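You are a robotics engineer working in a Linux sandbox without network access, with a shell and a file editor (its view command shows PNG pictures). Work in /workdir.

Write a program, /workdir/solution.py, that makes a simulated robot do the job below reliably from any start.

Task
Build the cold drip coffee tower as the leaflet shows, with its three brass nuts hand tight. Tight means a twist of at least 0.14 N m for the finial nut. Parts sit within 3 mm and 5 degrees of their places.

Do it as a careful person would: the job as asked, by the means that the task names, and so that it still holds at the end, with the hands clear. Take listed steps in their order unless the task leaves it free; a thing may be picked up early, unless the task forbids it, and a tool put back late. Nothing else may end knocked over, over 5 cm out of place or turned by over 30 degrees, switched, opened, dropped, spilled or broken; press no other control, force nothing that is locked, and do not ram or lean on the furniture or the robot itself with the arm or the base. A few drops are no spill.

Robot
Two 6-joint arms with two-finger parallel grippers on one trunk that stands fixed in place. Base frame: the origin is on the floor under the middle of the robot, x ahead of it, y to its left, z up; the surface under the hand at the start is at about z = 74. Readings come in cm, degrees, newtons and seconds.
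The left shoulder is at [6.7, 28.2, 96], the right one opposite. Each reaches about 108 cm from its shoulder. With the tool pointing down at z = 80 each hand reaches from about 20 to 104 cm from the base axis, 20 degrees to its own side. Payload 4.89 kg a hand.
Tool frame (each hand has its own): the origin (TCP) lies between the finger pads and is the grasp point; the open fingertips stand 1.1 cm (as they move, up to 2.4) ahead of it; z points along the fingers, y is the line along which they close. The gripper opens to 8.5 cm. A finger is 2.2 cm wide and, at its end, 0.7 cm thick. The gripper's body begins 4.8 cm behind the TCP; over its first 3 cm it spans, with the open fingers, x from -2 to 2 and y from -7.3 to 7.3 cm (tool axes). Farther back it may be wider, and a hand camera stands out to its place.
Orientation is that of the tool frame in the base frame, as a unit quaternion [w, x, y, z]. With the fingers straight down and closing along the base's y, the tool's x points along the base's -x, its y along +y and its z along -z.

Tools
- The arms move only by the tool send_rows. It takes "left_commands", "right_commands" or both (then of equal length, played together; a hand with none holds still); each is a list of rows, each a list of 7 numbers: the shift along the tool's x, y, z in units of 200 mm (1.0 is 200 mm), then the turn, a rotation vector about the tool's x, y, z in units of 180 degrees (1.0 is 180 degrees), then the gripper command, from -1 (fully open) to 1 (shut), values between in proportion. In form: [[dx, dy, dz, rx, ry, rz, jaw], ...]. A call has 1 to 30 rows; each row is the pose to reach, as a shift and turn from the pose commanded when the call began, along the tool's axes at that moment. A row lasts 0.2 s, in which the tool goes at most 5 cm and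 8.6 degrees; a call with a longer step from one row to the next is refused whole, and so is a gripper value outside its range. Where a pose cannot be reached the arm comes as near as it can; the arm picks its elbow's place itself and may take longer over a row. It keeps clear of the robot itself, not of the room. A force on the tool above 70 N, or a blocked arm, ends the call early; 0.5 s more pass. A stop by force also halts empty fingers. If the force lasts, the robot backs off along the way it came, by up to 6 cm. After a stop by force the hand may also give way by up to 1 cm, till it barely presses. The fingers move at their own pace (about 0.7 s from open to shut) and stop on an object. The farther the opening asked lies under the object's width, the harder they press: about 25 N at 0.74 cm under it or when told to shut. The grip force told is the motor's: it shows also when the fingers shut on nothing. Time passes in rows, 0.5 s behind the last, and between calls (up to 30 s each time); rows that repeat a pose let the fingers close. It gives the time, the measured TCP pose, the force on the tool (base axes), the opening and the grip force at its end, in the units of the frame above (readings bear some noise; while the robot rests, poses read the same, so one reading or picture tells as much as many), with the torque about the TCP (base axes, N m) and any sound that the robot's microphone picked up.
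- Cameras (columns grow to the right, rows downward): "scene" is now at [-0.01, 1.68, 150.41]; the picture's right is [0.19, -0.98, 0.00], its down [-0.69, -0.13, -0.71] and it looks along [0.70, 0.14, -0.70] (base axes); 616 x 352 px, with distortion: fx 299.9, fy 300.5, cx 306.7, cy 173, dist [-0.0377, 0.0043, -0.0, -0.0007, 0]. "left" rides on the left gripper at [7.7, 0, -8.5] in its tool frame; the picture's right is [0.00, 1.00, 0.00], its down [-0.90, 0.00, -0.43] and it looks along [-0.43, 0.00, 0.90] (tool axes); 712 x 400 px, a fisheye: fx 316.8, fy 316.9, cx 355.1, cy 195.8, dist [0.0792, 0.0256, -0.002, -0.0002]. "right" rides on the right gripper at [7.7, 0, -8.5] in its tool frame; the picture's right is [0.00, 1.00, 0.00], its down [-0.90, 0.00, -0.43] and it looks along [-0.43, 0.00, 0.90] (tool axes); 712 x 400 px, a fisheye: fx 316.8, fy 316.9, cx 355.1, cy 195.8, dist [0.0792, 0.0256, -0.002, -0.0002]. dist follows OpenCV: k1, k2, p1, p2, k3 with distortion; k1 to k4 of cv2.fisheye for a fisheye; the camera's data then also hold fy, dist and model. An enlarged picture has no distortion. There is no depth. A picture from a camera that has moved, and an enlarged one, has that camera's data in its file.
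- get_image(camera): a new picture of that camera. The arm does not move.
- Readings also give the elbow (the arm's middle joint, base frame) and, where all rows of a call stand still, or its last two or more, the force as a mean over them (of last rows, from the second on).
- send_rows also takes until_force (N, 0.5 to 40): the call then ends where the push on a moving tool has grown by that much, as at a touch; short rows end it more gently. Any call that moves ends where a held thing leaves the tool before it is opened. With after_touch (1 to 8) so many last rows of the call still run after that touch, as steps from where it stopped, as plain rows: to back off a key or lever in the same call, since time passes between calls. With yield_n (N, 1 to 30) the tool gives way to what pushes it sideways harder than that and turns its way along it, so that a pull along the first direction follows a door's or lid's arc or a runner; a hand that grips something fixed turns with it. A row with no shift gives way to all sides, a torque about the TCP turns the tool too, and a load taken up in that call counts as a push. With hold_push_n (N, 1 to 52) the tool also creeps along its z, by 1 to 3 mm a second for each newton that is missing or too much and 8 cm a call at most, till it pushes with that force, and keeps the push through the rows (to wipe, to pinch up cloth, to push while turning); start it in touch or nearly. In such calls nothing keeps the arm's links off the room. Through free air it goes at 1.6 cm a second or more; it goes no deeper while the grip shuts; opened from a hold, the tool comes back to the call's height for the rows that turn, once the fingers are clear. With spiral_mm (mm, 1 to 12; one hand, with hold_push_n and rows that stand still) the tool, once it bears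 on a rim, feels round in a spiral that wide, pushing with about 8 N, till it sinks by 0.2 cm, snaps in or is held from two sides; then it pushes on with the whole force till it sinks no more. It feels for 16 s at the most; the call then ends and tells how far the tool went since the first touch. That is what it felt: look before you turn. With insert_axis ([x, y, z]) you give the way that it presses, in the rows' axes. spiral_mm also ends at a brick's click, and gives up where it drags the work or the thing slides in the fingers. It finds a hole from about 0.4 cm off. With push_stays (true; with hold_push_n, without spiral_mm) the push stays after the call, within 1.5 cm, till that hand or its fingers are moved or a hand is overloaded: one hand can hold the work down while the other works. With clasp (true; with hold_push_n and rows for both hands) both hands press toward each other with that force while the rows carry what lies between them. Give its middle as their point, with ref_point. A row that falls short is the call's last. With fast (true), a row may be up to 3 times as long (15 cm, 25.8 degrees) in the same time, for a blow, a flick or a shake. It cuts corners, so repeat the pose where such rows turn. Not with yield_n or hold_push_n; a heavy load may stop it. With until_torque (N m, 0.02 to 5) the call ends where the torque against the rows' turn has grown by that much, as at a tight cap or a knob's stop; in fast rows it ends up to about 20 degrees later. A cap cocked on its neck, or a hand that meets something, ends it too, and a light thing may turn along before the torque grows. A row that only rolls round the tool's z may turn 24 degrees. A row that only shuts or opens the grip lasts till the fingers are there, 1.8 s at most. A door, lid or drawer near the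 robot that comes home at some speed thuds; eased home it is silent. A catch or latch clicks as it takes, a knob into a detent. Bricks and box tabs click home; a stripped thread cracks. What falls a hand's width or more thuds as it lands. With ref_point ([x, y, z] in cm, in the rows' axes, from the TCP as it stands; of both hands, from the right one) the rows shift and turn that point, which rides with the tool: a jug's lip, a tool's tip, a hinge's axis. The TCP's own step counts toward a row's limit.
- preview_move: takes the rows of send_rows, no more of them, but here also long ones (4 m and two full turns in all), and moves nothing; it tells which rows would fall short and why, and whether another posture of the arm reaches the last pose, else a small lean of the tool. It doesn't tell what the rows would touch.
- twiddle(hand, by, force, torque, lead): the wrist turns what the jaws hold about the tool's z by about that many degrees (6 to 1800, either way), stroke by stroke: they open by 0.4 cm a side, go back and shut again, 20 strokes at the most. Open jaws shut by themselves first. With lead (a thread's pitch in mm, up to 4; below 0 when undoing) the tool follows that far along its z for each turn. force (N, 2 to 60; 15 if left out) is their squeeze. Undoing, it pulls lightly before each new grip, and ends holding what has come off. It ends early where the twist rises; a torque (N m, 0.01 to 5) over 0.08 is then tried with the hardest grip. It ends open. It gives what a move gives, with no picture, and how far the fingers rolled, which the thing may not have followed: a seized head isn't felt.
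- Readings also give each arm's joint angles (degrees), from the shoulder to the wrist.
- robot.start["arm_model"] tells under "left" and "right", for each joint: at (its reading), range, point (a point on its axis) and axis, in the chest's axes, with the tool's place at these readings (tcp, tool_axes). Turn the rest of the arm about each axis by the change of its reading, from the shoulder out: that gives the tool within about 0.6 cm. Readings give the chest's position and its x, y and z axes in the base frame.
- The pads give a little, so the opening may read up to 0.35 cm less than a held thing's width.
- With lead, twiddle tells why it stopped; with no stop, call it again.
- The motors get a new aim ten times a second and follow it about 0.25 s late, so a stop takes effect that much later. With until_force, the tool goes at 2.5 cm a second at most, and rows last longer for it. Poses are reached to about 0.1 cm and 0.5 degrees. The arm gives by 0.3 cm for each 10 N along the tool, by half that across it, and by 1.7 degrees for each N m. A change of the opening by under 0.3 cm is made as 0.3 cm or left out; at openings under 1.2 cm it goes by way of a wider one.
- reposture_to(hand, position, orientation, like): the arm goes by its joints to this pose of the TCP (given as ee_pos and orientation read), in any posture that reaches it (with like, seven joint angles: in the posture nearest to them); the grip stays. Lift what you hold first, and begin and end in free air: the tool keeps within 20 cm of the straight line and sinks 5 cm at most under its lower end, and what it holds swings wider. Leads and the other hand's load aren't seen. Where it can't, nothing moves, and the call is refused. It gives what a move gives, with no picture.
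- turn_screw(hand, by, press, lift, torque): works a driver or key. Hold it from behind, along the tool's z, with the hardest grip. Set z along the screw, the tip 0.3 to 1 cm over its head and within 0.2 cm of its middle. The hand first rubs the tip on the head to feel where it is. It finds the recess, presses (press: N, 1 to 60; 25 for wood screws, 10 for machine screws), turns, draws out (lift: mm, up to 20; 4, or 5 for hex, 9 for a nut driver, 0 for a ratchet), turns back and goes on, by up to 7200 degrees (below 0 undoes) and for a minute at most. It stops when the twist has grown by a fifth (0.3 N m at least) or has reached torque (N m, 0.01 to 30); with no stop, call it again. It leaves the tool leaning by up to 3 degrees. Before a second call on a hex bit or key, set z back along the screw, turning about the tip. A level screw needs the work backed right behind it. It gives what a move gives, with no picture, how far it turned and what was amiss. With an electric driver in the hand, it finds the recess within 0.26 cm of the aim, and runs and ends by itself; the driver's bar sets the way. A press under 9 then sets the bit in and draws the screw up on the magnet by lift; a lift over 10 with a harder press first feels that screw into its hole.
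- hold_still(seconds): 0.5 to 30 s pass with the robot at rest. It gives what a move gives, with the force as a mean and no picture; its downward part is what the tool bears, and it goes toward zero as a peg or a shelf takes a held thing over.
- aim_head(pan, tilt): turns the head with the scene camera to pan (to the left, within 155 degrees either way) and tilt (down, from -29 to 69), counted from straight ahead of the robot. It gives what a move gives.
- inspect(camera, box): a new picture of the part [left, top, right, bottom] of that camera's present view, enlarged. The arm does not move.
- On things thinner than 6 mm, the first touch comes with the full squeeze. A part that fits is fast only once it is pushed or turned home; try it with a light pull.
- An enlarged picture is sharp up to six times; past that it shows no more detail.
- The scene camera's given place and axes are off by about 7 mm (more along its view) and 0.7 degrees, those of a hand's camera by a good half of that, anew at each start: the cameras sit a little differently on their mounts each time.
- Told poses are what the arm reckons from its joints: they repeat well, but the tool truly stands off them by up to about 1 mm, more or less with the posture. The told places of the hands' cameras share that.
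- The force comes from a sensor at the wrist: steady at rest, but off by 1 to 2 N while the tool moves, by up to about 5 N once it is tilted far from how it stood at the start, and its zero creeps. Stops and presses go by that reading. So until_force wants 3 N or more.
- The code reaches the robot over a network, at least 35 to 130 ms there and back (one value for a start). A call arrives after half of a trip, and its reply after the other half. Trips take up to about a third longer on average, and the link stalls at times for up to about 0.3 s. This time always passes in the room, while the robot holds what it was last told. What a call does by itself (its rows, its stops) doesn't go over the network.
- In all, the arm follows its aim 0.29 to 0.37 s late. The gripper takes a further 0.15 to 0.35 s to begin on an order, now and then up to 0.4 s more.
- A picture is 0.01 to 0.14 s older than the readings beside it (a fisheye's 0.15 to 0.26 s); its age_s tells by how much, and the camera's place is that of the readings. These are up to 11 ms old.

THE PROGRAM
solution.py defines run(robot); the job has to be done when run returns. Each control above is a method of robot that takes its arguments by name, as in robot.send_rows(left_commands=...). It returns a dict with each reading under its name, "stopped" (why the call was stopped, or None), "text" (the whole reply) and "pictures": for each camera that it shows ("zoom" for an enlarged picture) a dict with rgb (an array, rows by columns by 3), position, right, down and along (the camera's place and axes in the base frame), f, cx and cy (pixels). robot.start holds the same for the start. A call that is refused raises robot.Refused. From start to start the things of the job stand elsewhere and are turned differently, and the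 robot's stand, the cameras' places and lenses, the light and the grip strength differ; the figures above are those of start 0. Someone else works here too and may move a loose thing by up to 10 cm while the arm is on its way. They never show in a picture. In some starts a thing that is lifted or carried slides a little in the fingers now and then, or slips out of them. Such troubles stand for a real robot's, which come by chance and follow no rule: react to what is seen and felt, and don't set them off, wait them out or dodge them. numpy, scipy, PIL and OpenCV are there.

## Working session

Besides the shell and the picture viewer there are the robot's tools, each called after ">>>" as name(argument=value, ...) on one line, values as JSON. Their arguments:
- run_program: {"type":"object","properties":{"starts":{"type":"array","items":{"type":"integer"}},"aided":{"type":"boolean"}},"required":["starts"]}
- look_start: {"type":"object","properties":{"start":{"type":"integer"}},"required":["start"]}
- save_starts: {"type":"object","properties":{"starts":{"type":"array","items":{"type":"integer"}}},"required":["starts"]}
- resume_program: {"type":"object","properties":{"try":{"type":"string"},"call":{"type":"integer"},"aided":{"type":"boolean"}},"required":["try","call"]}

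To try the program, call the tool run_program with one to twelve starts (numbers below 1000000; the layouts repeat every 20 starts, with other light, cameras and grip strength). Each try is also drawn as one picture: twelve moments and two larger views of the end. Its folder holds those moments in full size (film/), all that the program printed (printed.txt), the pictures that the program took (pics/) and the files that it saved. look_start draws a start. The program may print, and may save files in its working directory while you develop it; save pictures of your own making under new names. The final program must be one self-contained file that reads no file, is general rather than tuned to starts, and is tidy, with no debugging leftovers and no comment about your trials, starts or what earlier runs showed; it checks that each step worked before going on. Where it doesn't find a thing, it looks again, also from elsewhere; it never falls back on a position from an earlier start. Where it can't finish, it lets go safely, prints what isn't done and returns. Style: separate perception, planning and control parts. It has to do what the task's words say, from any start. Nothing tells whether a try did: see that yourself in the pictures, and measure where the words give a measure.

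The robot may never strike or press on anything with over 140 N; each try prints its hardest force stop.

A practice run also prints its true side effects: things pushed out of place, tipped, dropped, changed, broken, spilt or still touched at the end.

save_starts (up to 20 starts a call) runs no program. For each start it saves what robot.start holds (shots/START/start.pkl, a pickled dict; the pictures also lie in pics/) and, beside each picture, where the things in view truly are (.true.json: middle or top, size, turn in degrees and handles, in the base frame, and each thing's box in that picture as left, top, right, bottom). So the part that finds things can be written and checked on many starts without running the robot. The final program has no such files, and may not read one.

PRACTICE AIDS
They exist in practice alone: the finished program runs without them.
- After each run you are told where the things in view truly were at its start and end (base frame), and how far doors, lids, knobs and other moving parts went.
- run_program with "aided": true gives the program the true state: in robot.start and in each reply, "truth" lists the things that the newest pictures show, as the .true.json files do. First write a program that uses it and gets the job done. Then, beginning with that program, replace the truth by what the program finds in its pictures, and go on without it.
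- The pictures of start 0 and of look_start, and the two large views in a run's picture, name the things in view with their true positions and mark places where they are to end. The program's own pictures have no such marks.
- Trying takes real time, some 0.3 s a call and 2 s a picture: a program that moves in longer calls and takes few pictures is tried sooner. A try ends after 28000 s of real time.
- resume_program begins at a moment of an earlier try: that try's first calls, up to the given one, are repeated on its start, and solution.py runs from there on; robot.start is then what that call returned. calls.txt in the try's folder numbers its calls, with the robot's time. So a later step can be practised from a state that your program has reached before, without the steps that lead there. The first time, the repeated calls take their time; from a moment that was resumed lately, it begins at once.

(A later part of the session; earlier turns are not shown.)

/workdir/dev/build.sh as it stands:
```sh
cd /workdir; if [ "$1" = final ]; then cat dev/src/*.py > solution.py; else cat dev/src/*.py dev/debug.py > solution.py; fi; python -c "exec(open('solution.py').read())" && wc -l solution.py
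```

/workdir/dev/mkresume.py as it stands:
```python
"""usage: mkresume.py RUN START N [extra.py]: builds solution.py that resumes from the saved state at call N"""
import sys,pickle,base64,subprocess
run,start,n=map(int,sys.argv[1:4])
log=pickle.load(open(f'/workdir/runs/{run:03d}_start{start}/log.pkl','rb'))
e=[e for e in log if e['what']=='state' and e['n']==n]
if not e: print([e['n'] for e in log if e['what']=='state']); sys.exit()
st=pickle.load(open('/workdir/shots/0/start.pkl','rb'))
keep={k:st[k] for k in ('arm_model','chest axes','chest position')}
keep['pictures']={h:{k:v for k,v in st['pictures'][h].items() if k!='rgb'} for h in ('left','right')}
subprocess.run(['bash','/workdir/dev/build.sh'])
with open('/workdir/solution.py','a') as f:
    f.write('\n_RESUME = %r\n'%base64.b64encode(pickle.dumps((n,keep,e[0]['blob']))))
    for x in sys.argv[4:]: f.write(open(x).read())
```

```bash
cd /workdir; cat dev/src/50_grasp.py dev/src/58_steps.py
```

```text
# For each kind: its width between the pads, the height of the fingertips on it, the greatest pitch.
GRIPS = {
    "carafe": (5.2, 5.6, 52), "funnel": (5.4, 0.2, 45), "filter holder": (6.0, 1.62, 52),
    "filter disc": (1.2, 0.55, 45), "barrel": (5.2, 2.8, 52), "spreader": (5.4, 0.35, 45), "nut": (2.2, 0.12, 45),
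    "valve": (4.5, 1.9, 52), "water glass": (5.9, 5.5, 52), "lid": (1.6, 1.5, 45),
    "long column": (2.0, 8.0, 30), "studded column": (2.0, 6.2, 30),
}
# For each kind that has tumbled: its width, the height on its axis where it is taken, and the lowest and highest such.
LYING_GRIPS = {
    "carafe": (5.2, 6.6, 6.6, 6.6), "funnel": (5.4, 0.45, 0.45, 0.45), "filter holder": (6.0, 1.55, 1.55, 1.55),
    "filter disc": (5.15, 0.2, 0.2, 0.2), "barrel": (5.2, 3.0, 1.5, 4.3), "spreader": (5.4, 0.15, 0.15, 0.15),
    "nut": (2.2, 1.1, 0.4, 1.1), "valve": (5.0, 1.6, 1.6, 1.6), "water glass": (5.9, 5.5, 4.0, 7.0),
    "lid": (5.9, 1.1, 1.1, 1.1), "long column": (2.0, 7.5, 0.5, 11.3), "studded column": (2.0, 6.0, 0.5, 9.5),
}
PITCHES = (0, 15, -15, 30, -30, 38, -38, 45, -45, 52, -52)
LYING_PITCHES, STEEPEST = (38, 45, 52, 60, 90, 105, 120, 128, 135, 180), 66
SPARE_OPENING, RELEASE_OPENING = 1.4, 0.9


@dataclass
class Grasp:
    """The tool's pose in a part's frame, and what goes with it."""
    tool: np.ndarray
    width: float
    pitch: float
    back_off: float
    slack: float = 0.4
    spare: float = SPARE_OPENING

    @property
    def gape(self):
        """The opening with which the fingers go in."""
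        return self.width + self.spare

    @property
    def squeeze(self):
        """The opening to ask for a firm hold."""
        return self.width - self.slack - 0.7

    def holds(self, width):
        """Whether the fingers' opening fits a hold on the part."""
        return -self.slack < width - self.width < 0.35


@dataclass
class Move:
    """How a hand takes a thing to a seat. The spin is a turn of the thing that doesn't show."""
    thing: Thing
    hand: str
    grasp: Grasp
    spin: np.ndarray
    seat: np.ndarray
    cost: float

    @property
    def taking(self):
        return self.thing.pose @ self.spin @ self.grasp.tool

    def over_seat(self, height):
        return shift(z=height) @ self.seat @ self.grasp.tool


def pinch(frame, width, low, pitch, top):
    """A grasp across the frame's y, with the fingertips at the height low."""
    sine, cosine = abs(math.sin(math.radians(pitch))), math.cos(math.radians(pitch))
    pads = shift(z=low + 0.38 + 0.72 * (sine + cosine)) @ pointing_down(0, pitch)
    tool = pads @ shift(z=1.1 - finger_reach(width))
    return Grasp(frame @ tool, width, pitch, max(7.0, top - low + 3))


NUT_GRASP = pinch(np.eye(4), *GRIPS["nut"][:2], 0, 0)


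def lying_pinch(kind, pitch, along, low=0.15):
    """A grasp on a part that has tumbled: the fingertips go past its axis, but stay so high over the table."""
    width, sine, cosine = LYING_GRIPS[kind][0], abs(math.sin(math.radians(pitch))), math.cos(math.radians(pitch))
    past = min(1.1, (width / 2 - low - 1.1 * abs(cosine)) / max(sine, 0.1))
    return Grasp(shift(z=along) @ pointing_down(0, pitch) @ shift(z=past - finger_reach(width)), width, pitch, 7.0)


def cramped_grasps(thing):
    """Grasps for a part that lies close to other things: anywhere along it, and with the fingers barely open."""
    if not thing.lying:
        return []
    _, _, first, last = LYING_GRIPS[thing.kind]
    alongs = np.linspace(first, last, 1 + math.ceil((last - first) / 2.5))
    lows = (0.15, 1.2) if thing.kind in COLUMNS else (0.15,)
    pitches = [pitch for pitch in (25, 45, 65, 90, 115, 135, 155, 180) if -15 < tilt_of(thing.pose) - pitch < STEEPEST]
    return [replace(lying_pinch(thing.kind, side * pitch, along, low), spare=0.6)
            for along, low, pitch, side in itertools.product(alongs, lows, pitches, (1, -1))]


def grasps_of(thing, pitches=(-180, 180)):
    kind = thing.kind
    if thing.lying:
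        grasps = [lying_pinch(kind, side * pitch, LYING_GRIPS[kind][1]) for pitch in LYING_PITCHES for side in (1, -1)
                  if -15 < tilt_of(thing.pose) - pitch < STEEPEST]
    elif kind == "shelf":
        # One finger goes into the bore and the other outside an edge.
        grasps = [pinch(turn(z=yaw) @ shift(y=(edge + 1.75) / 2) @ turn(z=flip), edge - 1.75, 0.14, pitch, 8)
                  for yaw, edge in ((0, 8.05), (90, 7.2), (180, 4.95), (270, 7.2))
                  for flip in (0, 180) for pitch in (0, 10, -10, 20, -20)]
    else:
        width, low, steepest = GRIPS[kind]
        grasps = [pinch(np.eye(4), width, low, pitch, height_of(kind)) for pitch in PITCHES if abs(pitch) <= steepest]
    return [grasp for grasp in grasps if pitches[0] <= grasp.pitch <= pitches[1]]


def spins_of(kind):
    return turns(2, np.arange(0, 360, 360 if kind == "shelf" else 90 if kind in ANGULAR else 10))


def first_lift(kind):
    """How far a thing has to go straight up: columns stand on pegs."""
    return 2.5 if kind in COLUMNS else 1.2


def hover_height(kind, depth=0.0):
    """How high over its seat a part is looked at, with the fingers clear of it afterwards."""
    low = GRIPS[kind][1] if kind in GRIPS else 0
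    return max(depth + 4.0, height_of(kind) - low + 1.5)


def pick_efforts(room, hand, thing, grasp, spins):
    tools = thing.pose @ spins @ grasp.tool
    way_in = tools[:, None] @ shifts(2, -grasp.back_off * np.array([0, 0.12, 0.3, 0.6, 1]))
    lifted = shift(z=first_lift(thing.kind)) @ tools[:, None]
    askew = 20 * np.abs(tools[:, 2, 1])
    return askew + room.effort(hand, np.concatenate([way_in, lifted], 1), grasp.gape, target=thing)


def place_efforts(room, way, seats, hover):
    tools = seats @ way.grasp.tool
    way_in = shifts(2, hover * np.array([0, 0.15, 0.4, 0.7, 1])) @ tools[:, None]
    askew = 20 * np.abs(tools[:, 2, 1])
    return askew + room.imagined([way.thing]).effort(way.hand, way_in, way.grasp.width + RELEASE_OPENING)


def ways_to_pick(room, thing, grasps):
    """For each hand and grasp that can take a thing, the best spin. The seat is left open."""
    spins = spins_of(thing.kind)
    for grasp, hand in itertools.product(grasps, HANDS):
        costs = pick_efforts(room, hand, thing, grasp, spins)
        if np.isfinite(costs.min()):
            awkward = abs(grasp.pitch) / 7 + 3 * (grasp.pitch > 30) + 10 * (SPARE_OPENING - grasp.spare)
            yield Move(thing, hand, grasp, spins[costs.argmin()], None, costs.min() + awkward)


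def ways_to_snatch(room, nut):
    """For each hand, a way to get a nut out of an awkward place: from any side, however it lies.

    The nut then counts as upright in the fingers, so it is put down with the tool plumb, any way up.
    """
    grasp = replace(pinch(np.eye(4), 2.95, 0.15, 0, 0), slack=0.95)
    tools = np.array([pinch(np.eye(4), grasp.width, low, pitch, 0).tool
                      for low in (0.15, 0.45) for pitch in (0, 30, -30, 45, -45, -60, -70, -78)])
    spins = inverse(nut.pose) @ nut.footing @ combined(spins_of("nut"), tools) @ inverse(grasp.tool)
    for hand in HANDS:
        costs = pick_efforts(room, hand, nut, grasp, spins)
        if np.isfinite(costs.min()):
            yield Move(nut, hand, grasp, spins[costs.argmin()], None, costs.min())


def can_pick(room, thing, pitches=(-180, 180)):
    return next(ways_to_pick(room, thing, grasps_of(thing, pitches)), None) is not None


def can_carry(room, move, hover):
    """Whether a free way leads from where a thing is taken or held to over its seat."""
    load = carry(inverse(move.grasp.tool), Thing(move.thing.kind, np.eye(4)).outline(80))
    lifted = shift(z=first_lift(move.thing.kind)) @ move.taking
    return room.imagined([move.thing]).route(move.hand, way_out(move, lifted), move.over_seat(hover),
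                                             move.grasp.width, load) is not None


def way_out(move, lifted):
    """A nut may lie under a shelf, and has to come out the way that the fingers went in."""
    return lifted @ shift(z=-move.grasp.back_off * np.hypot(*lifted[:2, 2]) * (move.thing.kind == "nut"))


def cheapest(room, moves, hover):
    """The cheapest of some moves that can be carried through, or None."""
    moves = sorted((move for move in moves if np.isfinite(move.cost)), key=lambda move: move.cost)
    return next((move for move in moves[:4] if can_carry(room, move, hover)), None)


def completed(room, way, seat, hover):
    """A way to pick, with the best spin for setting the thing on a seat."""
    seats = seat @ spins_of(way.thing.kind)
    costs = way.cost + place_efforts(room, way, seats, hover)
    return replace(way, seat=seats[costs.argmin()], cost=costs.min())


def fitting_move(room, thing, seat, hover):
    """A move into the tower, with the tool so upright that its camera sees the seat."""
    ways = ways_to_pick(room, thing, grasps_of(thing, (-15, 30)))
    return cheapest(room, (completed(room, way, seat, hover) for way in ways), hover)


def tightening_hand(room, nut):
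    """The hand that is best placed to turn a nut on its stud, with its wrist going round."""
    def effort(hand):
        tool = nut.pose @ NUT_GRASP.tool
        tools = tool @ turns(2, room.arms[hand].angles(tool)[5] + either_way(140, 20))
        return room.effort(hand, np.array([tools, shift(z=4) @ tools]), NUT_GRASP.width + RELEASE_OPENING, nut).sum()

    hand = min(HANDS, key=effort)
    if np.isinf(effort(hand)):
        raise Mishap("no arm can turn the nut")
    return hand


def free_seats(room, thing, tilt, keep_off):
    """Poses in which a thing may be set on bare table at a tilt, the handiest first."""
    table, radius, rest = room.table, radius_of(thing.kind), tilted(thing.kind, tilt)
    yaws, places = Thing(thing.kind, rest).yaws(45), table.points[::6, ::6].reshape(-1, 3)
    seats = combined(shifts(0, places[:, 0]) @ shifts(1, places[:, 1]) @ shift(z=TABLE_Z), yaws) @ rest
    axes = carry(seats, np.linspace(0, height_of(thing.kind), 5 if tilt else 1)[:, None] * UP)
    gaps = np.minimum(table.read(table.inside, axes) - 3, table.read(table.from_clutter, axes))
    for other in room.things:
        if other is not thing:
            gaps = np.minimum(gaps, other.gaps(axes, level=True) - (3 if other.kind == "foot" else 0))
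    for pose in keep_off:
        gaps = np.minimum(gaps, np.linalg.norm(axes - place_of(pose), axis=-1) - radius_of("foot"))
    gaps, middles = gaps.min(1) - radius, axes.mean(1)
    reach = np.array([np.linalg.norm((middles - place_of(arm.base))[:, :2], axis=1) for arm in room.arms.values()])
    costs = (np.maximum(7 - gaps, 0) + 0.15 * np.linalg.norm(middles - place_of(thing.pose), axis=1)
             + np.maximum(reach.min(0) - 84, 0) + 0.15 * np.maximum(reach.max(0) - 88, 0))
    costs[(gaps < 1.5) | (axes[..., 0].max(1) + radius > 97)] = np.inf
    for _ in range(30 * len(yaws)):
        if np.isfinite(costs.min()):
            yield seats[costs.argmin()]
            costs[alike(seats, seats[costs.argmin()], 4)] = np.inf


def is_handy(room, thing):
    return can_pick(room, thing, (0, 0))


def can_be_raised(room, thing):
    """Whether a thing stands, or lies so that the leaning tool can turn it upright or most of the way."""
    return any(can_pick(room, thing, (pitch, pitch)) for pitch in (0, -45, 120))


def halfway_tilts(kind):
    """The tilts at which a tumbled part may be set down when it can't be stood up at once; the best first."""
    return ((90,) if kind in TALL else (46, 70)) + (180,) * (180 in TUMBLED_TILTS[kind])


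def setting_down(room, ways, useful, keep_off=(), tilt=0):
    """One of some ways to pick a thing, completed by a free spot where useful(room, thing) holds; or None."""
    ways = [way for way in ways if abs(abs(way.grasp.pitch) - tilt) < STEEPEST][:10]
    if not ways:
        return None
    thing = ways[0].thing
    hover = hover_height(thing.kind)
    for seat in free_seats(room, thing, tilt, keep_off):
        move = cheapest(room, (completed(room, way, seat, hover) for way in ways), hover)
        if move:
            parked = Thing(thing.kind, landing(thing.kind, move.seat))
            if useful(room.imagined([thing], [parked]), parked):
                return move
    return None


def best_ways(room, thing, grasps):
    return sorted(ways_to_pick(room, thing, grasps), key=lambda way: way.cost)


def parking_move(room, thing, useful=is_handy, keep_off=()):
    """A move to a free spot where useful(room, thing) holds afterwards, or None.

    A tumbled part that can't be stood up at once is first turned part of the way, or laid where there is room.
    """
    move = setting_down(room, best_ways(room, thing, grasps_of(thing, (-60, 60))), useful, keep_off)
    if move is None and thing.lying:
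        ways = best_ways(room, thing, grasps_of(thing) + cramped_grasps(thing))
        move = first_of(setting_down(room, ways, can_be_raised, keep_off, tilt) for tilt in halfway_tilts(thing.kind))
    if move is None and thing.kind == "nut":
        move = setting_down(room, list(ways_to_snatch(room, thing)), is_handy, keep_off)
    return move


def shedding_move(room, move):
    """The move under way, changed so that it ends on a free spot of the table."""
    kind = move.thing.kind
    tilts = (0, *halfway_tilts(kind)) if kind in TUMBLED_TILTS else (0,)
    shed = first_of(setting_down(room, [move], can_pick, tilt=tilt) for tilt in tilts)
    if shed is None:
        raise Mishap(f"there is no free spot for the {kind}")
    return shed


def barring(room, way):
    """The loose parts that keep the arm from picking in this way."""
    others = [part for part in room.loose_parts() if part is not way.thing]
    return [part for part in others if np.isinf(
        pick_efforts(room.imagined(others, [part]), way.hand, way.thing, way.grasp, way.spin[None])[0])]


def freeing_move(room, thing, useful=is_handy, keep_off=()):
    """A move that parks a thing or, where the arm can't get at it, one of the parts in the way."""
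    move = parking_move(room, thing, useful, keep_off)
    if move:
        return move
    bare = room.imagined([part for part in room.loose_parts() if part is not thing])
    ways = ways_to_pick(bare, thing, grasps_of(thing) + cramped_grasps(thing))
    for way in sorted(ways, key=lambda way: len(barring(room, way)) + 0.1 * way.cost)[:24]:
        for part in barring(room, way):
            move = parking_move(room, part, lambda then, parked: is_handy(then, parked)
                                and parked not in barring(then, way), keep_off)
            if move:
                return move
    return None


@dataclass(eq=False)
class Stage:
    """A part, its pose over the foot or the topmost shelf, and how deep it engages what bears it."""
    kind: str
    base: str
    offset: np.ndarray
    depth: float

    @property
    def hover(self):
        return hover_height(self.kind, self.depth)


# A nut's seat is where its thread begins to bite, this high over the shelf.
THREAD_RUN = 0.57
LEAFLET = [
    Stage("carafe", "foot", shift(z=2), 0.5),
    Stage("funnel", "foot", shift(z=9.08), 0.9),
    *[Stage("long column", "foot", post @ shift(z=2), 1.5) for post in POSTS],
    Stage("shelf", "foot", shift(z=13.8), 2.7),
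    Stage("filter holder", "shelf", shift(z=-0.3), 1.5),
    Stage("filter disc", "shelf", shift(z=1.6), 1.2),
    Stage("barrel", "shelf", shift(z=2.0), 0.8),
    Stage("spreader", "shelf", shift(z=7.08), 0.7),
    *[Stage("studded column", "shelf", post @ shift(z=1.2), 1.5) for post in POSTS],
    Stage("shelf", "shelf", shift(z=11.2), 2.4),
    *[Stage("nut", "shelf", post @ shift(z=1.2 + THREAD_RUN), 1.2 - THREAD_RUN) for post in POSTS],
    Stage("valve", "shelf", shift(z=-0.2), 1.4),
    Stage("water glass", "shelf", shift(z=1.6), 1.6),
    Stage("lid", "shelf", shift(z=9.8), 0.8),
]


def base_of(room, stage):
    """The foot or shelf that a stage is measured from."""
    bases = room.of_kind(stage.base, built_in=True) or room.of_kind(stage.base)
    return max(bases, key=lambda thing: thing.pose[2, 3])


def seat_of(room, stage):
    return level(base_of(room, stage).pose) @ stage.offset


def with_stages(room, stages):
    """The room as it will be once these stages stand."""
    for stage in stages:
        room = room.imagined(added=[Thing(stage.kind, seat_of(room, stage), built_in=True)])
    return room


def rescuing_move(room, stages):
    """A move that fetches a part which the next stage would put out of the arms' reach, or None."""
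    bare = room.imagined(room.loose_parts())
    for part in room.loose_parts():
        if part.kind != stages[0].kind and not can_pick(with_stages(bare, stages[:1]).imagined(added=[part]), part):
            move = freeing_move(room, part, lambda then, parked: can_pick(
                with_stages(then, stages[:[stage.kind for stage in stages].index(parked.kind)]), parked, (0, 15)))
            if move:
                return move
    return None


def due(stages):
    """The stages that may be done next, in any order."""
    return list(itertools.takewhile(lambda stage: stage.kind == stages[0].kind, stages))


def perches_under(room, stages, thing):
    """The seats, and the rims over them, on which a part may have landed that slipped at its pose."""
    near = [stage for stage in due(stages) if stage.kind == thing.kind and apart(seat_of(room, stage), thing.pose) < 9]
    return [shift(z=height) @ seat_of(room, stage) for stage in near for height in (0, stage.depth)]


def stud_under(room, stages, thing):
    """The stage whose stud a nut sits on upright, or None."""
    return next((stage for stage in due(stages) if stage.kind == thing.kind == "nut" and tilt_of(thing.pose) < 8
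                 and np.linalg.norm(place_of(thing.pose - seat_of(room, stage))) < 0.45), None)


def next_move(room, stages):
    """The next move for the stages that are left, and the stage that it fits (None if it only parks)."""
    righting = first_of(freeing_move(room, part) for part in room.loose_parts() if part.lying)
    move = righting or rescuing_move(room, stages)
    if move:
        return move, None
    now, parts = due(stages), room.of_kind(stages[0].kind)
    fits = [(fitting_move(room, part, seat_of(room, stage), stage.hover), stage) for stage in now for part in parts]
    if any(move for move, _ in fits):
        return min((fit for fit in fits if fit[0]), key=lambda fit: fit[0].cost)
    seat, hover = seat_of(room, now[0]), now[0].hover
    for plan, part in itertools.product((parking_move, freeing_move), parts):
        move = plan(room, part, lambda then, parked: fitting_move(then, parked, seat, hover))
        if move:
            return move, None
    raise Mishap(f"no arm finds a way to fit the {stages[0].kind}")
```

```bash
cd /workdir; cat dev/src/60_hand.py dev/src/65_scout.py
```

```text
# ======================================================================================
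# Control
# ======================================================================================

ROW_UNITS = np.repeat([20.0, 180.0], 3)
ROWS_A_CALL = 30
TOUCH = 4.0


def paced(tools, stride):
    """Poses for rows along a way: they start and end softly and shift by the stride at most."""
    steps = np.array([step_values(inverse(a) @ b) for a, b in zip(tools, tools[1:])])
    lengths = np.maximum(np.linalg.norm(steps[:, :3], axis=1) / stride, np.linalg.norm(steps[:, 3:], axis=1) / 7)
    marks = np.r_[0, np.cumsum(lengths + 1e-6)]
    if marks[-1] < 0.01:
        return [tools[-1]]
    pace = np.arange(1, math.ceil(marks[-1]) + 4)
    pace = np.minimum(np.minimum(pace, pace[::-1]), 4)
    places = np.interp(np.cumsum(pace) / pace.sum() * marks[-1], marks, np.arange(len(tools)))
    firsts = np.minimum(places.astype(int), len(tools) - 2)
    return [between(tools[first], tools[first + 1], place - first) for first, place in zip(firsts, places)]


class Hand:
    """One arm's moves, its gripper and its camera.

    While the hand holds a thing, move is the move under way and hold is the thing's pose in the tool's frame.
    """

    def __init__(self, robot, name):
        self.robot, self.name, self.reply = robot, name, robot.start
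        self.opening, self.move, self.hold = WIDE_OPEN, None, None
        self.lens, self.mount = robot.start["pictures"][name], np.eye(4)
        self.camera = inverse(self.tool) @ camera_pose(self.lens)

    def reading(self, what):
        return np.array(self.reply[f"{self.name}_{what}"], float)

    @property
    def tool(self):
        pose = shift(*self.reading("ee_pos"))
        pose[:3, :3] = Rotation.from_quat(np.roll(self.reading("orientation"), -1)).as_matrix()
        return pose

    @property
    def width(self):
        return float(self.reading("width"))

    def send(self, tools, **options):
        """Plays a row for each tool pose; returns why that was stopped, or None."""
        jaw, origin = float(np.clip(1 - 2 * self.opening / WIDE_OPEN, -1, 1)), self.tool
        for first in range(0, len(tools), ROWS_A_CALL):
            some = tools[first:first + ROWS_A_CALL]
            rows = [[*map(float, step_values(inverse(origin) @ tool) / ROW_UNITS), jaw] for tool in some]
            self.reply, origin = self.robot.send_rows(**{f"{self.name}_commands": rows}, **options), some[-1]
            if self.reply["stopped"]:
                break
        if self.move:
            self.check_hold()
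        return self.reply["stopped"]

    def check_hold(self):
        """Lets the held thing's pose ride along, and raises a setback if it has slipped out."""
        thing, grasp = self.move.thing, self.move.grasp
        thing.pose = self.tool @ self.hold
        if self.width < grasp.width - grasp.slack - 0.2:
            self.move = None
            raise Setback(f"the {thing.kind} slipped out of the fingers", thing)

    def follow(self, legs, stride):
        """Goes through free air along legs of tool poses, and comes to rest."""
        tools = [tool for leg in legs for tool in paced(leg, stride)]
        stop = self.send(tools + tools[-1:] * 2)
        if stop and self.move:
            self.send([self.tool] * 3)
        if stop:
            raise Setback(stop)

    def glide(self, *goals, stride=1.5):
        """Goes straight to one goal after the other."""
        self.follow(list(zip((self.tool, *goals), goals)), stride)

    def feel(self, goal, stride):
        """Goes straight toward a goal, but no farther than to a touch; returns why it stopped."""
        count = math.ceil(max(np.linalg.norm(place_of(goal - self.tool)) / stride, 1))
        return self.send([between(self.tool, goal, share) for share in np.linspace(0, 1, count + 1)[1:]] + [goal],
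                         until_force=TOUCH)

    def roll(self, angles, **options):
        """Turns the tool about its axis through these angles, clockwise for a nut; returns why it stopped."""
        return self.send(self.tool @ turns(2, np.array(angles, float)), **options)

    def twist(self, torque):
        """Gives a nut a short turn and opens; tells whether the twist rose to the torque."""
        self.reply = self.robot.twiddle(hand=self.name, by=90, lead=1.0, torque=torque)
        self.opening = self.width
        return "torque" in (self.reply["stopped"] or "")

    def grip(self, opening):
        self.opening = min(opening, WIDE_OPEN)
        self.send([self.tool])

    def zoom(self, box):
        picture = self.robot.inspect(camera=self.name, box=[int(side) for side in box])["pictures"]["zoom"]
        return View(picture, self.tool, self.width, self.mount)

    def look(self, points):
        """An enlarged picture that takes in these points."""
        lens = self.lens
        x, y, z = carry(inverse(self.tool @ self.mount @ self.camera), points).T
        angle = np.arctan2(np.hypot(x, y), z)
        bent = angle * np.polyval([*lens["dist"][::-1], 1], angle ** 2)
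        pixels = lens["f"] * bent[:, None] * unit(np.c_[x, y]) + (lens["cx"], lens["cy"])
        size = np.array(lens["rgb"].shape[1::-1])
        low, high = np.clip(pixels.min(0) - 8, 0, size - 20), np.clip(pixels.max(0) + 8, 20, size)
        return self.zoom([*low, *high])


class Hands:
    """Both hands, and their ways through the room. One works while the other waits at home."""

    def __init__(self, robot, room):
        self.named, self.room = {name: Hand(robot, name) for name in HANDS}, room

    def __iter__(self):
        return iter(self.named.values())

    def travel(self, hand, goal):
        """Takes a hand, and the thing that it holds, to a pose."""
        if not self.room.things:
            legs = [self.room.arms[hand.name].sweep(hand.tool, goal)]
        elif hand.move:
            held = hand.move.thing
            legs = self.room.imagined([held]).route(hand.name, hand.tool, goal, hand.width,
                                                    carry(inverse(hand.tool), held.outline(80)))
        else:
            legs = self.room.route(hand.name, hand.tool, goal, max(hand.opening, hand.width))
        if legs is None:
            raise Setback(f"the {hand.name} arm finds no free way")
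        hand.follow(legs, 4.0)

    def send_home(self, hand):
        if apart(hand.tool, HOMES[hand.name]) > 2:
            self.travel(hand, HOMES[hand.name])

    def turn_to(self, name):
        """The hand of this name, with the other one out of its way."""
        self.send_home(self.named[HANDS[name == "left"]])
        return self.named[name]

    def reach(self, name, goal):
        hand = self.turn_to(name)
        self.travel(hand, goal)
        return hand


# Each station is a hand, the y of its camera and its yaw.
SURVEYS = (
    (("left", 58, -90), ("left", 42, 90), ("left", 22, 90),
     ("right", 0, -90), ("right", -20, -90), ("right", -38, 90)),
    (("right", -46, -90), ("right", -28, 90), ("right", -8, 90),
     ("left", 12, -90), ("left", 32, -90), ("left", 52, 90)),
)
# The share of a thing's edges that a close picture has to show: the foot is dark and the glass is faint.
SEEN, CLEARLY_SEEN, GLIMPSED = 0.48, 0.8, 0.22
# From above, these look much the same any way up.
EASILY_MISTAKEN = ("nut", "funnel", "filter holder", "filter disc", "spreader", "valve", "lid")
FAINTLY_SEEN = {"foot": GLIMPSED, "water glass": 0.3}


class Scout:
    """Takes the hands' cameras round, and keeps the model of the room true to what they show."""

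    def __init__(self, hands, room):
        self.hands, self.room = hands, room

    def post(self, name, tool):
        """Brings a hand to a pose, with its fingers out of the picture."""
        hand = self.hands.reach(name, tool)
        hand.grip(WIDE_OPEN)
        return hand

    def survey(self, stations):
        """Pictures of the whole table, each with the hand that took it."""
        pictures = []
        for name, y, yaw in stations:
            tool = shift(83, y, 116) @ pointing_down(yaw, -12) @ shift(*-CAMERA_PLACE)
            if not self.room.things or self.room.is_free(name, tool):
                hand = self.post(name, tool)
                pictures.append((hand, hand.zoom([155, 0, 555, 240])))
        return pictures

    def calibrate(self, foot):
        """Finds how each camera sits on its mount, from views of the foot; tells whether that worked."""
        for name in HANDS[::-1]:
            near, far = (self.room.outlooks(name, carry(foot.pose, 2 * UP[None]), distance) for distance in (28, 42))
            tools = diverse(near, 3) + diverse(far[::-1], 2)
            views = [self.hands.reach(name, tool).look(foot.outline()) for tool in tools]
            mount, seen = camera_mount(views, foot, (1.5, 1.0, 0.6, 0.4, 0.25, 0.15, 0.1, 0.07))
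            if seen.score < 0.45:
                return False
            self.hands.named[name].mount, foot.pose = mount, seen.pose
        return True

    def take_stock(self):
        """Finds every part, looking again from elsewhere while one is missing."""
        pictures, calibrated, missing = [], False, ["foot"]
        for stations in SURVEYS * 2:
            pictures = (pictures if calibrated else []) + self.survey(stations)
            views = [view for _, view in pictures]
            if not calibrated:
                large = large_things(views, slack=0.9)
                self.room.furnish(large, TableMap(views, large))
                calibrated = any(self.calibrate(foot) for foot in self.room.of_kind("foot"))
            if calibrated:
                for hand, view in pictures:
                    view.remount(hand.mount)
                things = large_things(views)
                things += small_things(views, things)
                self.room.furnish(things, TableMap(views, things))
                missing = Counter(LARGE_STOCK + SMALL_STOCK) - Counter(thing.kind for thing in things)
                if not missing:
                    return
        raise Mishap("can't find the " + " and the ".join(missing))

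    def screens_round(self, thing):
        return screens_of(other for other in self.room.things
                          if other is not thing and apart(other.pose, thing.pose) < 14)

    def confirm(self, view, thing, within):
        """Whether a picture shows a thing near its pose; if so, notes where exactly it stands."""
        screens = self.screens_round(thing)
        seen = standing(view, thing, within, screens)
        if thing.kind in EASILY_MISTAKEN and not thing.built_in and seen.score < CLEARLY_SEEN:
            other = tumbled(view, thing, screens)
            seen = other if other.score > seen.score + 0.05 else seen
        found = seen.score > FAINTLY_SEEN.get(thing.kind, SEEN)
        if found:
            thing.pose = seen.pose
        return found

    def views_round(self, name, points, distance, count, screens=NO_SCREENS):
        """Pictures of some points by one hand, from one side after another."""
        for tool in diverse(self.room.outlooks(name, points, distance, screens), count):
            yield self.post(name, tool).look(points)

    def nearer_first(self, pose):
        return sorted(HANDS, key=lambda name: apart(self.room.arms[name].base, pose))

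    def close_ups(self, thing, count):
        """Pictures of a thing from near by, or from farther off where the hands have no room."""
        screens, rounds = self.screens_round(thing), itertools.product((24, 36), self.nearer_first(thing.pose))
        views = (view for distance, name in rounds
                 for view in self.views_round(name, thing.outline(), distance, 2, screens))
        return itertools.islice(views, count)

    def confirm_from_elsewhere(self, thing, within, count=4):
        return any(self.confirm(view, thing, within) for view in self.close_ups(thing, count))

    def searches(self, last, perches):
        """Rounds of pictures, each with its area: under a last known pose, round the foot, and the whole table."""
        feet = [thing.pose for thing in self.room.things if thing.kind == "foot"]
        spots = [(np.r_[last[:2, 3], perch[2, 3]], 13, 32) for perch in perches[:1]]
        for place, radius, distance in spots + [(np.r_[pose[:2, 3], TABLE_Z], 20, 40) for pose in (last, *feet)]:
            views = []
            for name in self.nearer_first(shift(*place)):
                views += self.views_round(name, place + ring(radius, 0), distance, 3)
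                yield views, (place[:2] - 22, place[:2] + 22)
        for stations in SURVEYS:
            yield [view for _, view in self.survey(stations)], WORK_AREA

    def find_again(self, thing, perches):
        """Looks for a thing that was moved or has fallen, and checks each likely place from near by."""
        others = [other for other in self.room.things if other is not thing]
        self.room.things, checked = others, []
        for views, area in self.searches(thing.pose, perches):
            likely = (guess for guess in strayed(views, thing.kind, others, self.room.table, area, perches)
                      if not any(alike(guess.pose, pose, 0.4, 6) for pose in checked))
            for guess in itertools.islice(likely, 3):
                checked.append(guess.pose)
                thing.pose, thing.leans, self.room.things = guess.pose, guess.leans, others + [thing]
                if self.confirm_from_elsewhere(thing, 1.0, 2) and not is_known(thing, others):
                    self.room.table.revise(views, others, thing)
                    self.room.extend_to(thing)
                    return
                self.room.things = others
        raise Mishap(f"the {thing.kind} can't be found")
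```

```bash
cd /workdir; cat dev/src/68_handle.py dev/src/70_job.py
```

```text
PECKS = np.r_[ring(0.11, 0, 6), ring(0.21, 0, 10)]
NUT_PRESS, NUT_SEATED, NUT_TORQUE = 10.0, 0.1, 0.2
HALF_STROKE, LEAST_RUN, LAST_TURN, MOST_RUN = 130, 1300, 1950, 3600


class Fitter:
    """Carries out moves, and checks each by touch and by sight."""

    def __init__(self, hands, scout, room):
        self.hands, self.scout, self.room, self.runs = hands, scout, room, Counter()

    def expect(self, view, thing, *withins):
        if not any(self.scout.confirm(view, thing, within) for within in withins):
            raise Setback(f"the {thing.kind} isn't where it should be", thing)

    def take(self, move):
        """Closes the fingers on a thing."""
        hand, thing, grasp, planned = self.hands.turn_to(move.hand), move.thing, move.grasp, move.taking
        hand.opening = min(grasp.gape, WIDE_OPEN)
        self.room.failures.append(planned)
        self.hands.travel(hand, planned @ shift(z=-grasp.back_off))
        self.expect(hand.look(thing.outline()), thing, 1.0)
        if angle_between(planned, move.taking) > 10:
            raise Setback(f"the {thing.kind} lies otherwise than it seemed")
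        hand.glide(move.taking @ shift(z=-grasp.back_off))
        hand.feel(move.taking, 0.4)
        there = np.linalg.norm(place_of(move.taking - hand.tool)) < 0.4
        if there:
            hand.grip(grasp.squeeze)
        if not there or not grasp.holds(hand.width):
            self.withdraw(hand, grasp)
            raise Setback(f"the fingers didn't get hold of the {thing.kind}", thing)
        self.room.failures.pop()
        return hand

    def withdraw(self, hand, grasp):
        hand.grip(grasp.gape)
        hand.glide(hand.tool @ shift(z=-grasp.back_off))

    def lift(self, move):
        hand, thing = self.take(move), move.thing
        if thing.kind == "shelf" and thing.pose[2, 3] > TABLE_Z + 0.4:
            self.room.table.add_clutter(thing)
        hand.move, hand.hold, move.spin, thing.leans = move, inverse(move.grasp.tool), np.eye(4), False
        lifted = shift(z=first_lift(thing.kind)) @ hand.tool
        hand.glide(lifted, way_out(move, lifted), stride=0.8)
        return hand

    def check_grip(self, hand, view):
        """Notes how the held thing really sits in the fingers."""
        seen = in_the_fingers(view, hand.move.thing.kind, inverse(hand.move.grasp.tool))
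        if seen.score > GLIMPSED:
            hand.hold = inverse(view.tool) @ seen.pose

    def touch_down(self, hand, seat):
        """Lowers the held thing till it bears; returns how high over its seat that was."""
        hand.feel(shift(z=-2) @ seat @ inverse(hand.hold), 0.15)
        return (hand.move.thing.pose - seat)[2, 3]

    def lower(self, hand, seat, depth):
        """Brings the held thing just over the rim of its seat, and from there to a touch."""
        goal = seat @ inverse(hand.hold)
        hand.glide(shift(z=depth + 2.0) @ goal)
        if hand.feel(shift(z=depth + 0.6) @ goal, 0.3):
            return (hand.move.thing.pose - seat)[2, 3]
        hand.glide(shift(z=depth + 0.45) @ goal)
        return self.touch_down(hand, seat)

    def peck(self, hand, seat, proud):
        """Lifts a thing that bears on a rim, and lowers it anew toward a seat."""
        hand.glide(shift(z=0.5) @ hand.tool, shift(z=proud + 0.5) @ seat @ inverse(hand.hold), stride=0.5)
        return self.touch_down(hand, seat)

    def let_go(self, hand, grasp, hover):
        hand.move = None
        hand.grip(grasp.width + RELEASE_OPENING)
        hand.glide(shift(z=hover) @ hand.tool, stride=1.0)

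    def set_down(self, hand, move):
        """Sets the held thing on the table."""
        thing, hover = move.thing, hover_height(move.thing.kind)
        self.hands.travel(hand, move.over_seat(hover))
        self.check_grip(hand, hand.look(thing.outline()))
        if self.lower(hand, move.seat, 0) > 1.0:
            self.room.table.add_clutter(Thing(thing.kind, move.seat))
            hand.glide(move.over_seat(hover))
            raise Setback(f"something lies where the {thing.kind} was to stand")
        thing.pose = landing(thing.kind, move.seat)
        self.let_go(hand, move.grasp, hover)
        self.expect(hand.look(thing.outline()), thing, 1.0)

    def park(self, move):
        self.set_down(self.lift(move), move)

    def draw(self, move, leg):
        """Draws the foot along by a peg, and sees how far it came."""
        hand, foot = self.take(move), move.thing
        hand.send([pose @ move.spin @ move.grasp.tool for pose in leg])
        foot.pose = leg[-1]
        self.withdraw(hand, move.grasp)
        view = hand.look(foot.outline())
        foot.pose = best_first(standing(view, Thing("foot", pose), 1.2, NO_SCREENS) for pose in leg[::-3])[0].pose
        self.expect(view, foot, 0.3)

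    def insert(self, hand, move, stage, spin):
        """Brings the held part onto its seat, looking anew before each try; returns the seat."""
        thing, base, home = move.thing, base_of(self.room, stage), min(0.45, 0.55 * stage.depth)
        for yaw, pecks in ((0, 6), (0.5, 16), (-0.5, 16)):
            self.hands.travel(hand, move.over_seat(stage.hover))
            view = hand.look(thing.outline() if thing.kind == "shelf" else np.r_[thing.outline(), base.outline()])
            self.check_grip(hand, view)
            if thing.kind != "shelf" and (hand.hold @ move.grasp.tool)[2, 3] > 0.35 * height_of(thing.kind):
                raise Setback(f"the {thing.kind} has slid too far down in the fingers")
            if thing.kind != "shelf":
                self.expect(view, base, 0.3, 1.2)
            seat = seat_of(self.room, stage) @ spin
            proud = self.lower(hand, seat @ turn(z=yaw), stage.depth)
            for offset in PECKS[:pecks]:
                if home < proud < stage.depth + 0.5:
                    proud = self.peck(hand, shift(*offset) @ seat @ turn(z=yaw), proud)
            if -0.9 < proud <= home:
                return seat
            hand.glide(shift(z=stage.hover - proud) @ hand.tool, stride=0.5)
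        self.room.failures.append(move.over_seat(0))
        raise Setback(f"the {thing.kind} doesn't go home")

    def check_seated(self, hand, thing):
        """Makes sure by sight that a part has stayed where it was let go."""
        seat, thing.built_in = thing.pose, thing.kind != "shelf"
        for view in itertools.chain([hand.look(thing.outline())], self.scout.close_ups(thing, 3)):
            thing.pose = seat
            if self.scout.confirm(view, thing, 0.3) and is_seated(thing, seat):
                thing.pose, thing.built_in = shift(z=(seat - thing.pose)[2, 3]) @ level(thing.pose), True
                return
        thing.built_in = False
        raise Setback(f"the {thing.kind} isn't on its seat", thing if thing.pose is seat else None)

    def fit(self, move, stage):
        """Builds a part into the tower."""
        thing, base, spin = move.thing, base_of(self.room, stage), inverse(seat_of(self.room, stage)) @ move.seat
        if thing.kind == "shelf" and apart(thing.pose, base.pose) > 5:
            # A held shelf hides what it is set on, so that is measured first.
            view = self.hands.reach(move.hand, move.over_seat(stage.hover)).look(base.outline())
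            self.expect(view, base, 0.3, 1.2)
        hand = self.lift(move)
        thing.pose = self.insert(hand, move, stage, spin)
        self.let_go(hand, move.grasp, stage.hover)
        self.check_seated(hand, thing)

    def wound_back(self, hand, nut, height):
        """The tool's pose so high over a hold on a nut, with a whole stroke of the wrist ahead of it."""
        tool = shift(z=height) @ nut.pose @ NUT_GRASP.tool
        return tool @ turn(z=self.room.arms[hand.name].angles(tool)[5] - HALF_STROKE)

    def regrip(self, hand, nut, height):
        """Lets go of a nut on its stud, winds the wrist back, and grips anew."""
        hand.grip(NUT_GRASP.width + RELEASE_OPENING)
        hand.roll(np.linspace(0, self.room.arms[hand.name].angles(hand.tool)[5] - HALF_STROKE, 15))
        hand.feel(self.wound_back(hand, nut, height), 0.4)
        hand.grip(NUT_GRASP.squeeze)
        if not NUT_GRASP.holds(hand.width):
            self.withdraw(hand, NUT_GRASP)
            nut.built_in, self.runs[nut] = False, 0
            raise Setback("the nut has come off its stud", nut)

    def stroke(self, hand, nut):
        """Turns a nut on, with a press that keeps its column from turning along; tells whether it seated."""
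        arm, pace = self.room.arms[hand.name], 10 if self.runs[nut] < LAST_TURN else 6
        first = arm.angles(hand.tool)[5]
        # Unpressed, the column follows the nut: it is taken to the front of its play, and from there back to square.
        hand.roll([7, 14, 14, 14, 9])
        angles = np.arange(ROWS_A_CALL - 4) * pace
        stop = hand.roll([0, 0, 0, *angles], hold_push_n=NUT_PRESS, until_torque=NUT_SEATED)
        self.runs[nut] += max(first - arm.angles(hand.tool)[5], 60)
        return bool(stop)

    def tighten(self, nut):
        """Screws down a nut that sits on its stud; it has to come tight after its full run of thread."""
        hand = self.hands.turn_to(tightening_hand(self.room, nut))
        hand.opening = NUT_GRASP.gape
        self.hands.travel(hand, self.wound_back(hand, nut, 4))
        self.scout.confirm(hand.look(nut.outline()), nut, 0.3)
        hand.glide(self.wound_back(hand, nut, 3))
        resists = False
        while not resists and self.runs[nut] < MOST_RUN:
            self.regrip(hand, nut, 0.05)
            if self.stroke(hand, nut):
                self.regrip(hand, nut, 0.15 - THREAD_RUN)
                resists = hand.twist(NUT_TORQUE)
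        self.let_go(hand, NUT_GRASP, 5)
        if not resists or self.runs[nut] < LEAST_RUN:
            raise Mishap("a nut doesn't run down its thread")
        nut.pose, nut.tight = shift(z=-THREAD_RUN) @ nut.pose, True


# ======================================================================================
# The job
# ======================================================================================

MOST_REPEATS = 6


class Job:
    """Works through the leaflet, and plans anew after each setback."""

    def __init__(self, robot):
        self.room = Room({name: Arm(robot.start, name) for name in HANDS})
        self.hands = Hands(robot, self.room)
        self.scout = Scout(self.hands, self.room)
        self.fitter = Fitter(self.hands, self.scout, self.room)
        self.stage_of, self.lost = {}, []

    @property
    def stages(self):
        """The stages that are left."""
        done = [stage for thing, stage in self.stage_of.items()
                if thing.built_in and (thing.tight or thing.kind != "nut")]
        return [stage for stage in LEAFLET if stage not in done]

    def shed(self):
        """Stands whatever is held on the table."""
        for hand in self.hands:
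            if hand.move:
                self.fitter.set_down(hand, shedding_move(self.room, hand.move))

    def seek(self, thing):
        if thing.kind == "foot" and self.stages == LEAFLET:
            thing.built_in = False
        if thing.built_in:
            if not self.scout.confirm_from_elsewhere(thing, 2.0):
                raise Mishap(f"the tower's {thing.kind} can't be found")
            return
        self.scout.find_again(thing, perches_under(self.room, self.stages, thing))
        stage = stud_under(self.room, self.stages, thing)
        if stage:
            # A nut that has dropped squarely onto its stud stays there: a pull on it would lift its column.
            thing.pose, thing.leans, thing.built_in = seat_of(self.room, stage), False, True
            self.stage_of[thing] = stage

    def site_foot(self, foot):
        """One step toward having the foot where the arms reach the tower's top."""
        tow = plan_tow(self.room, foot)
        if tow is None:
            foot.built_in = True
        elif not tow.in_the_way:
            self.fitter.draw(*tow_move(self.room, foot, tow))
        else:
            move = first_of(freeing_move(self.room, part, keep_off=tow.path) for part in tow.in_the_way)
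            if move is None:
                raise Mishap("the foot's way can't be cleared")
            self.fitter.park(move)

    def advance(self):
        self.shed()
        slack = [nut for nut in self.room.of_kind("nut", built_in=True) if not nut.tight]
        if self.lost:
            self.seek(self.lost[0])
            del self.lost[0]
        elif self.room.of_kind("foot"):
            self.site_foot(*self.room.of_kind("foot"))
        elif slack:
            self.fitter.tighten(slack[0])
        else:
            move, stage = next_move(self.room, self.stages)
            if stage:
                self.stage_of[move.thing] = stage
                self.fitter.fit(move, stage)
            else:
                self.fitter.park(move)

    def build(self):
        self.scout.take_stock()
        setbacks = Counter()
        while self.stages:
            try:
                self.advance()
            except Setback as setback:
                print("Setback:", setback)
                setbacks[str(setback)] += 1
                if setbacks[str(setback)] > MOST_REPEATS:
                    raise Mishap("the same setback comes again and again") from setback
                if setback.thing and setback.thing not in self.lost:
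                    self.lost.append(setback.thing)

    def leave(self):
        """Lets go of everything and takes the hands clear."""
        self.shed()
        for hand in self.hands:
            if hand.opening < hand.width - 0.3:
                hand.grip(hand.width + RELEASE_OPENING)
            self.hands.send_home(hand)


def run(robot):
    job = Job(robot)
    for part in (job.build, job.leave):
        try:
            part()
        except (Mishap, Setback, robot.Refused) as trouble:
            print("Stopped:", trouble)
    if job.stages:
        print("Not done:", ", ".join(stage.kind for stage in job.stages))
    else:
        print("The tower stands, with its three nuts tight.")
```

```bash
sleep 100; cd /workdir; cat /tmp/all.txt | cut -c1-200; python dev/mkresume.py 037 52 -1 | tail -20
```

```text
[46, 64, 74, 83, 83, 98, 114, 131, 147, 163, 182, 188, 201, 208]
```

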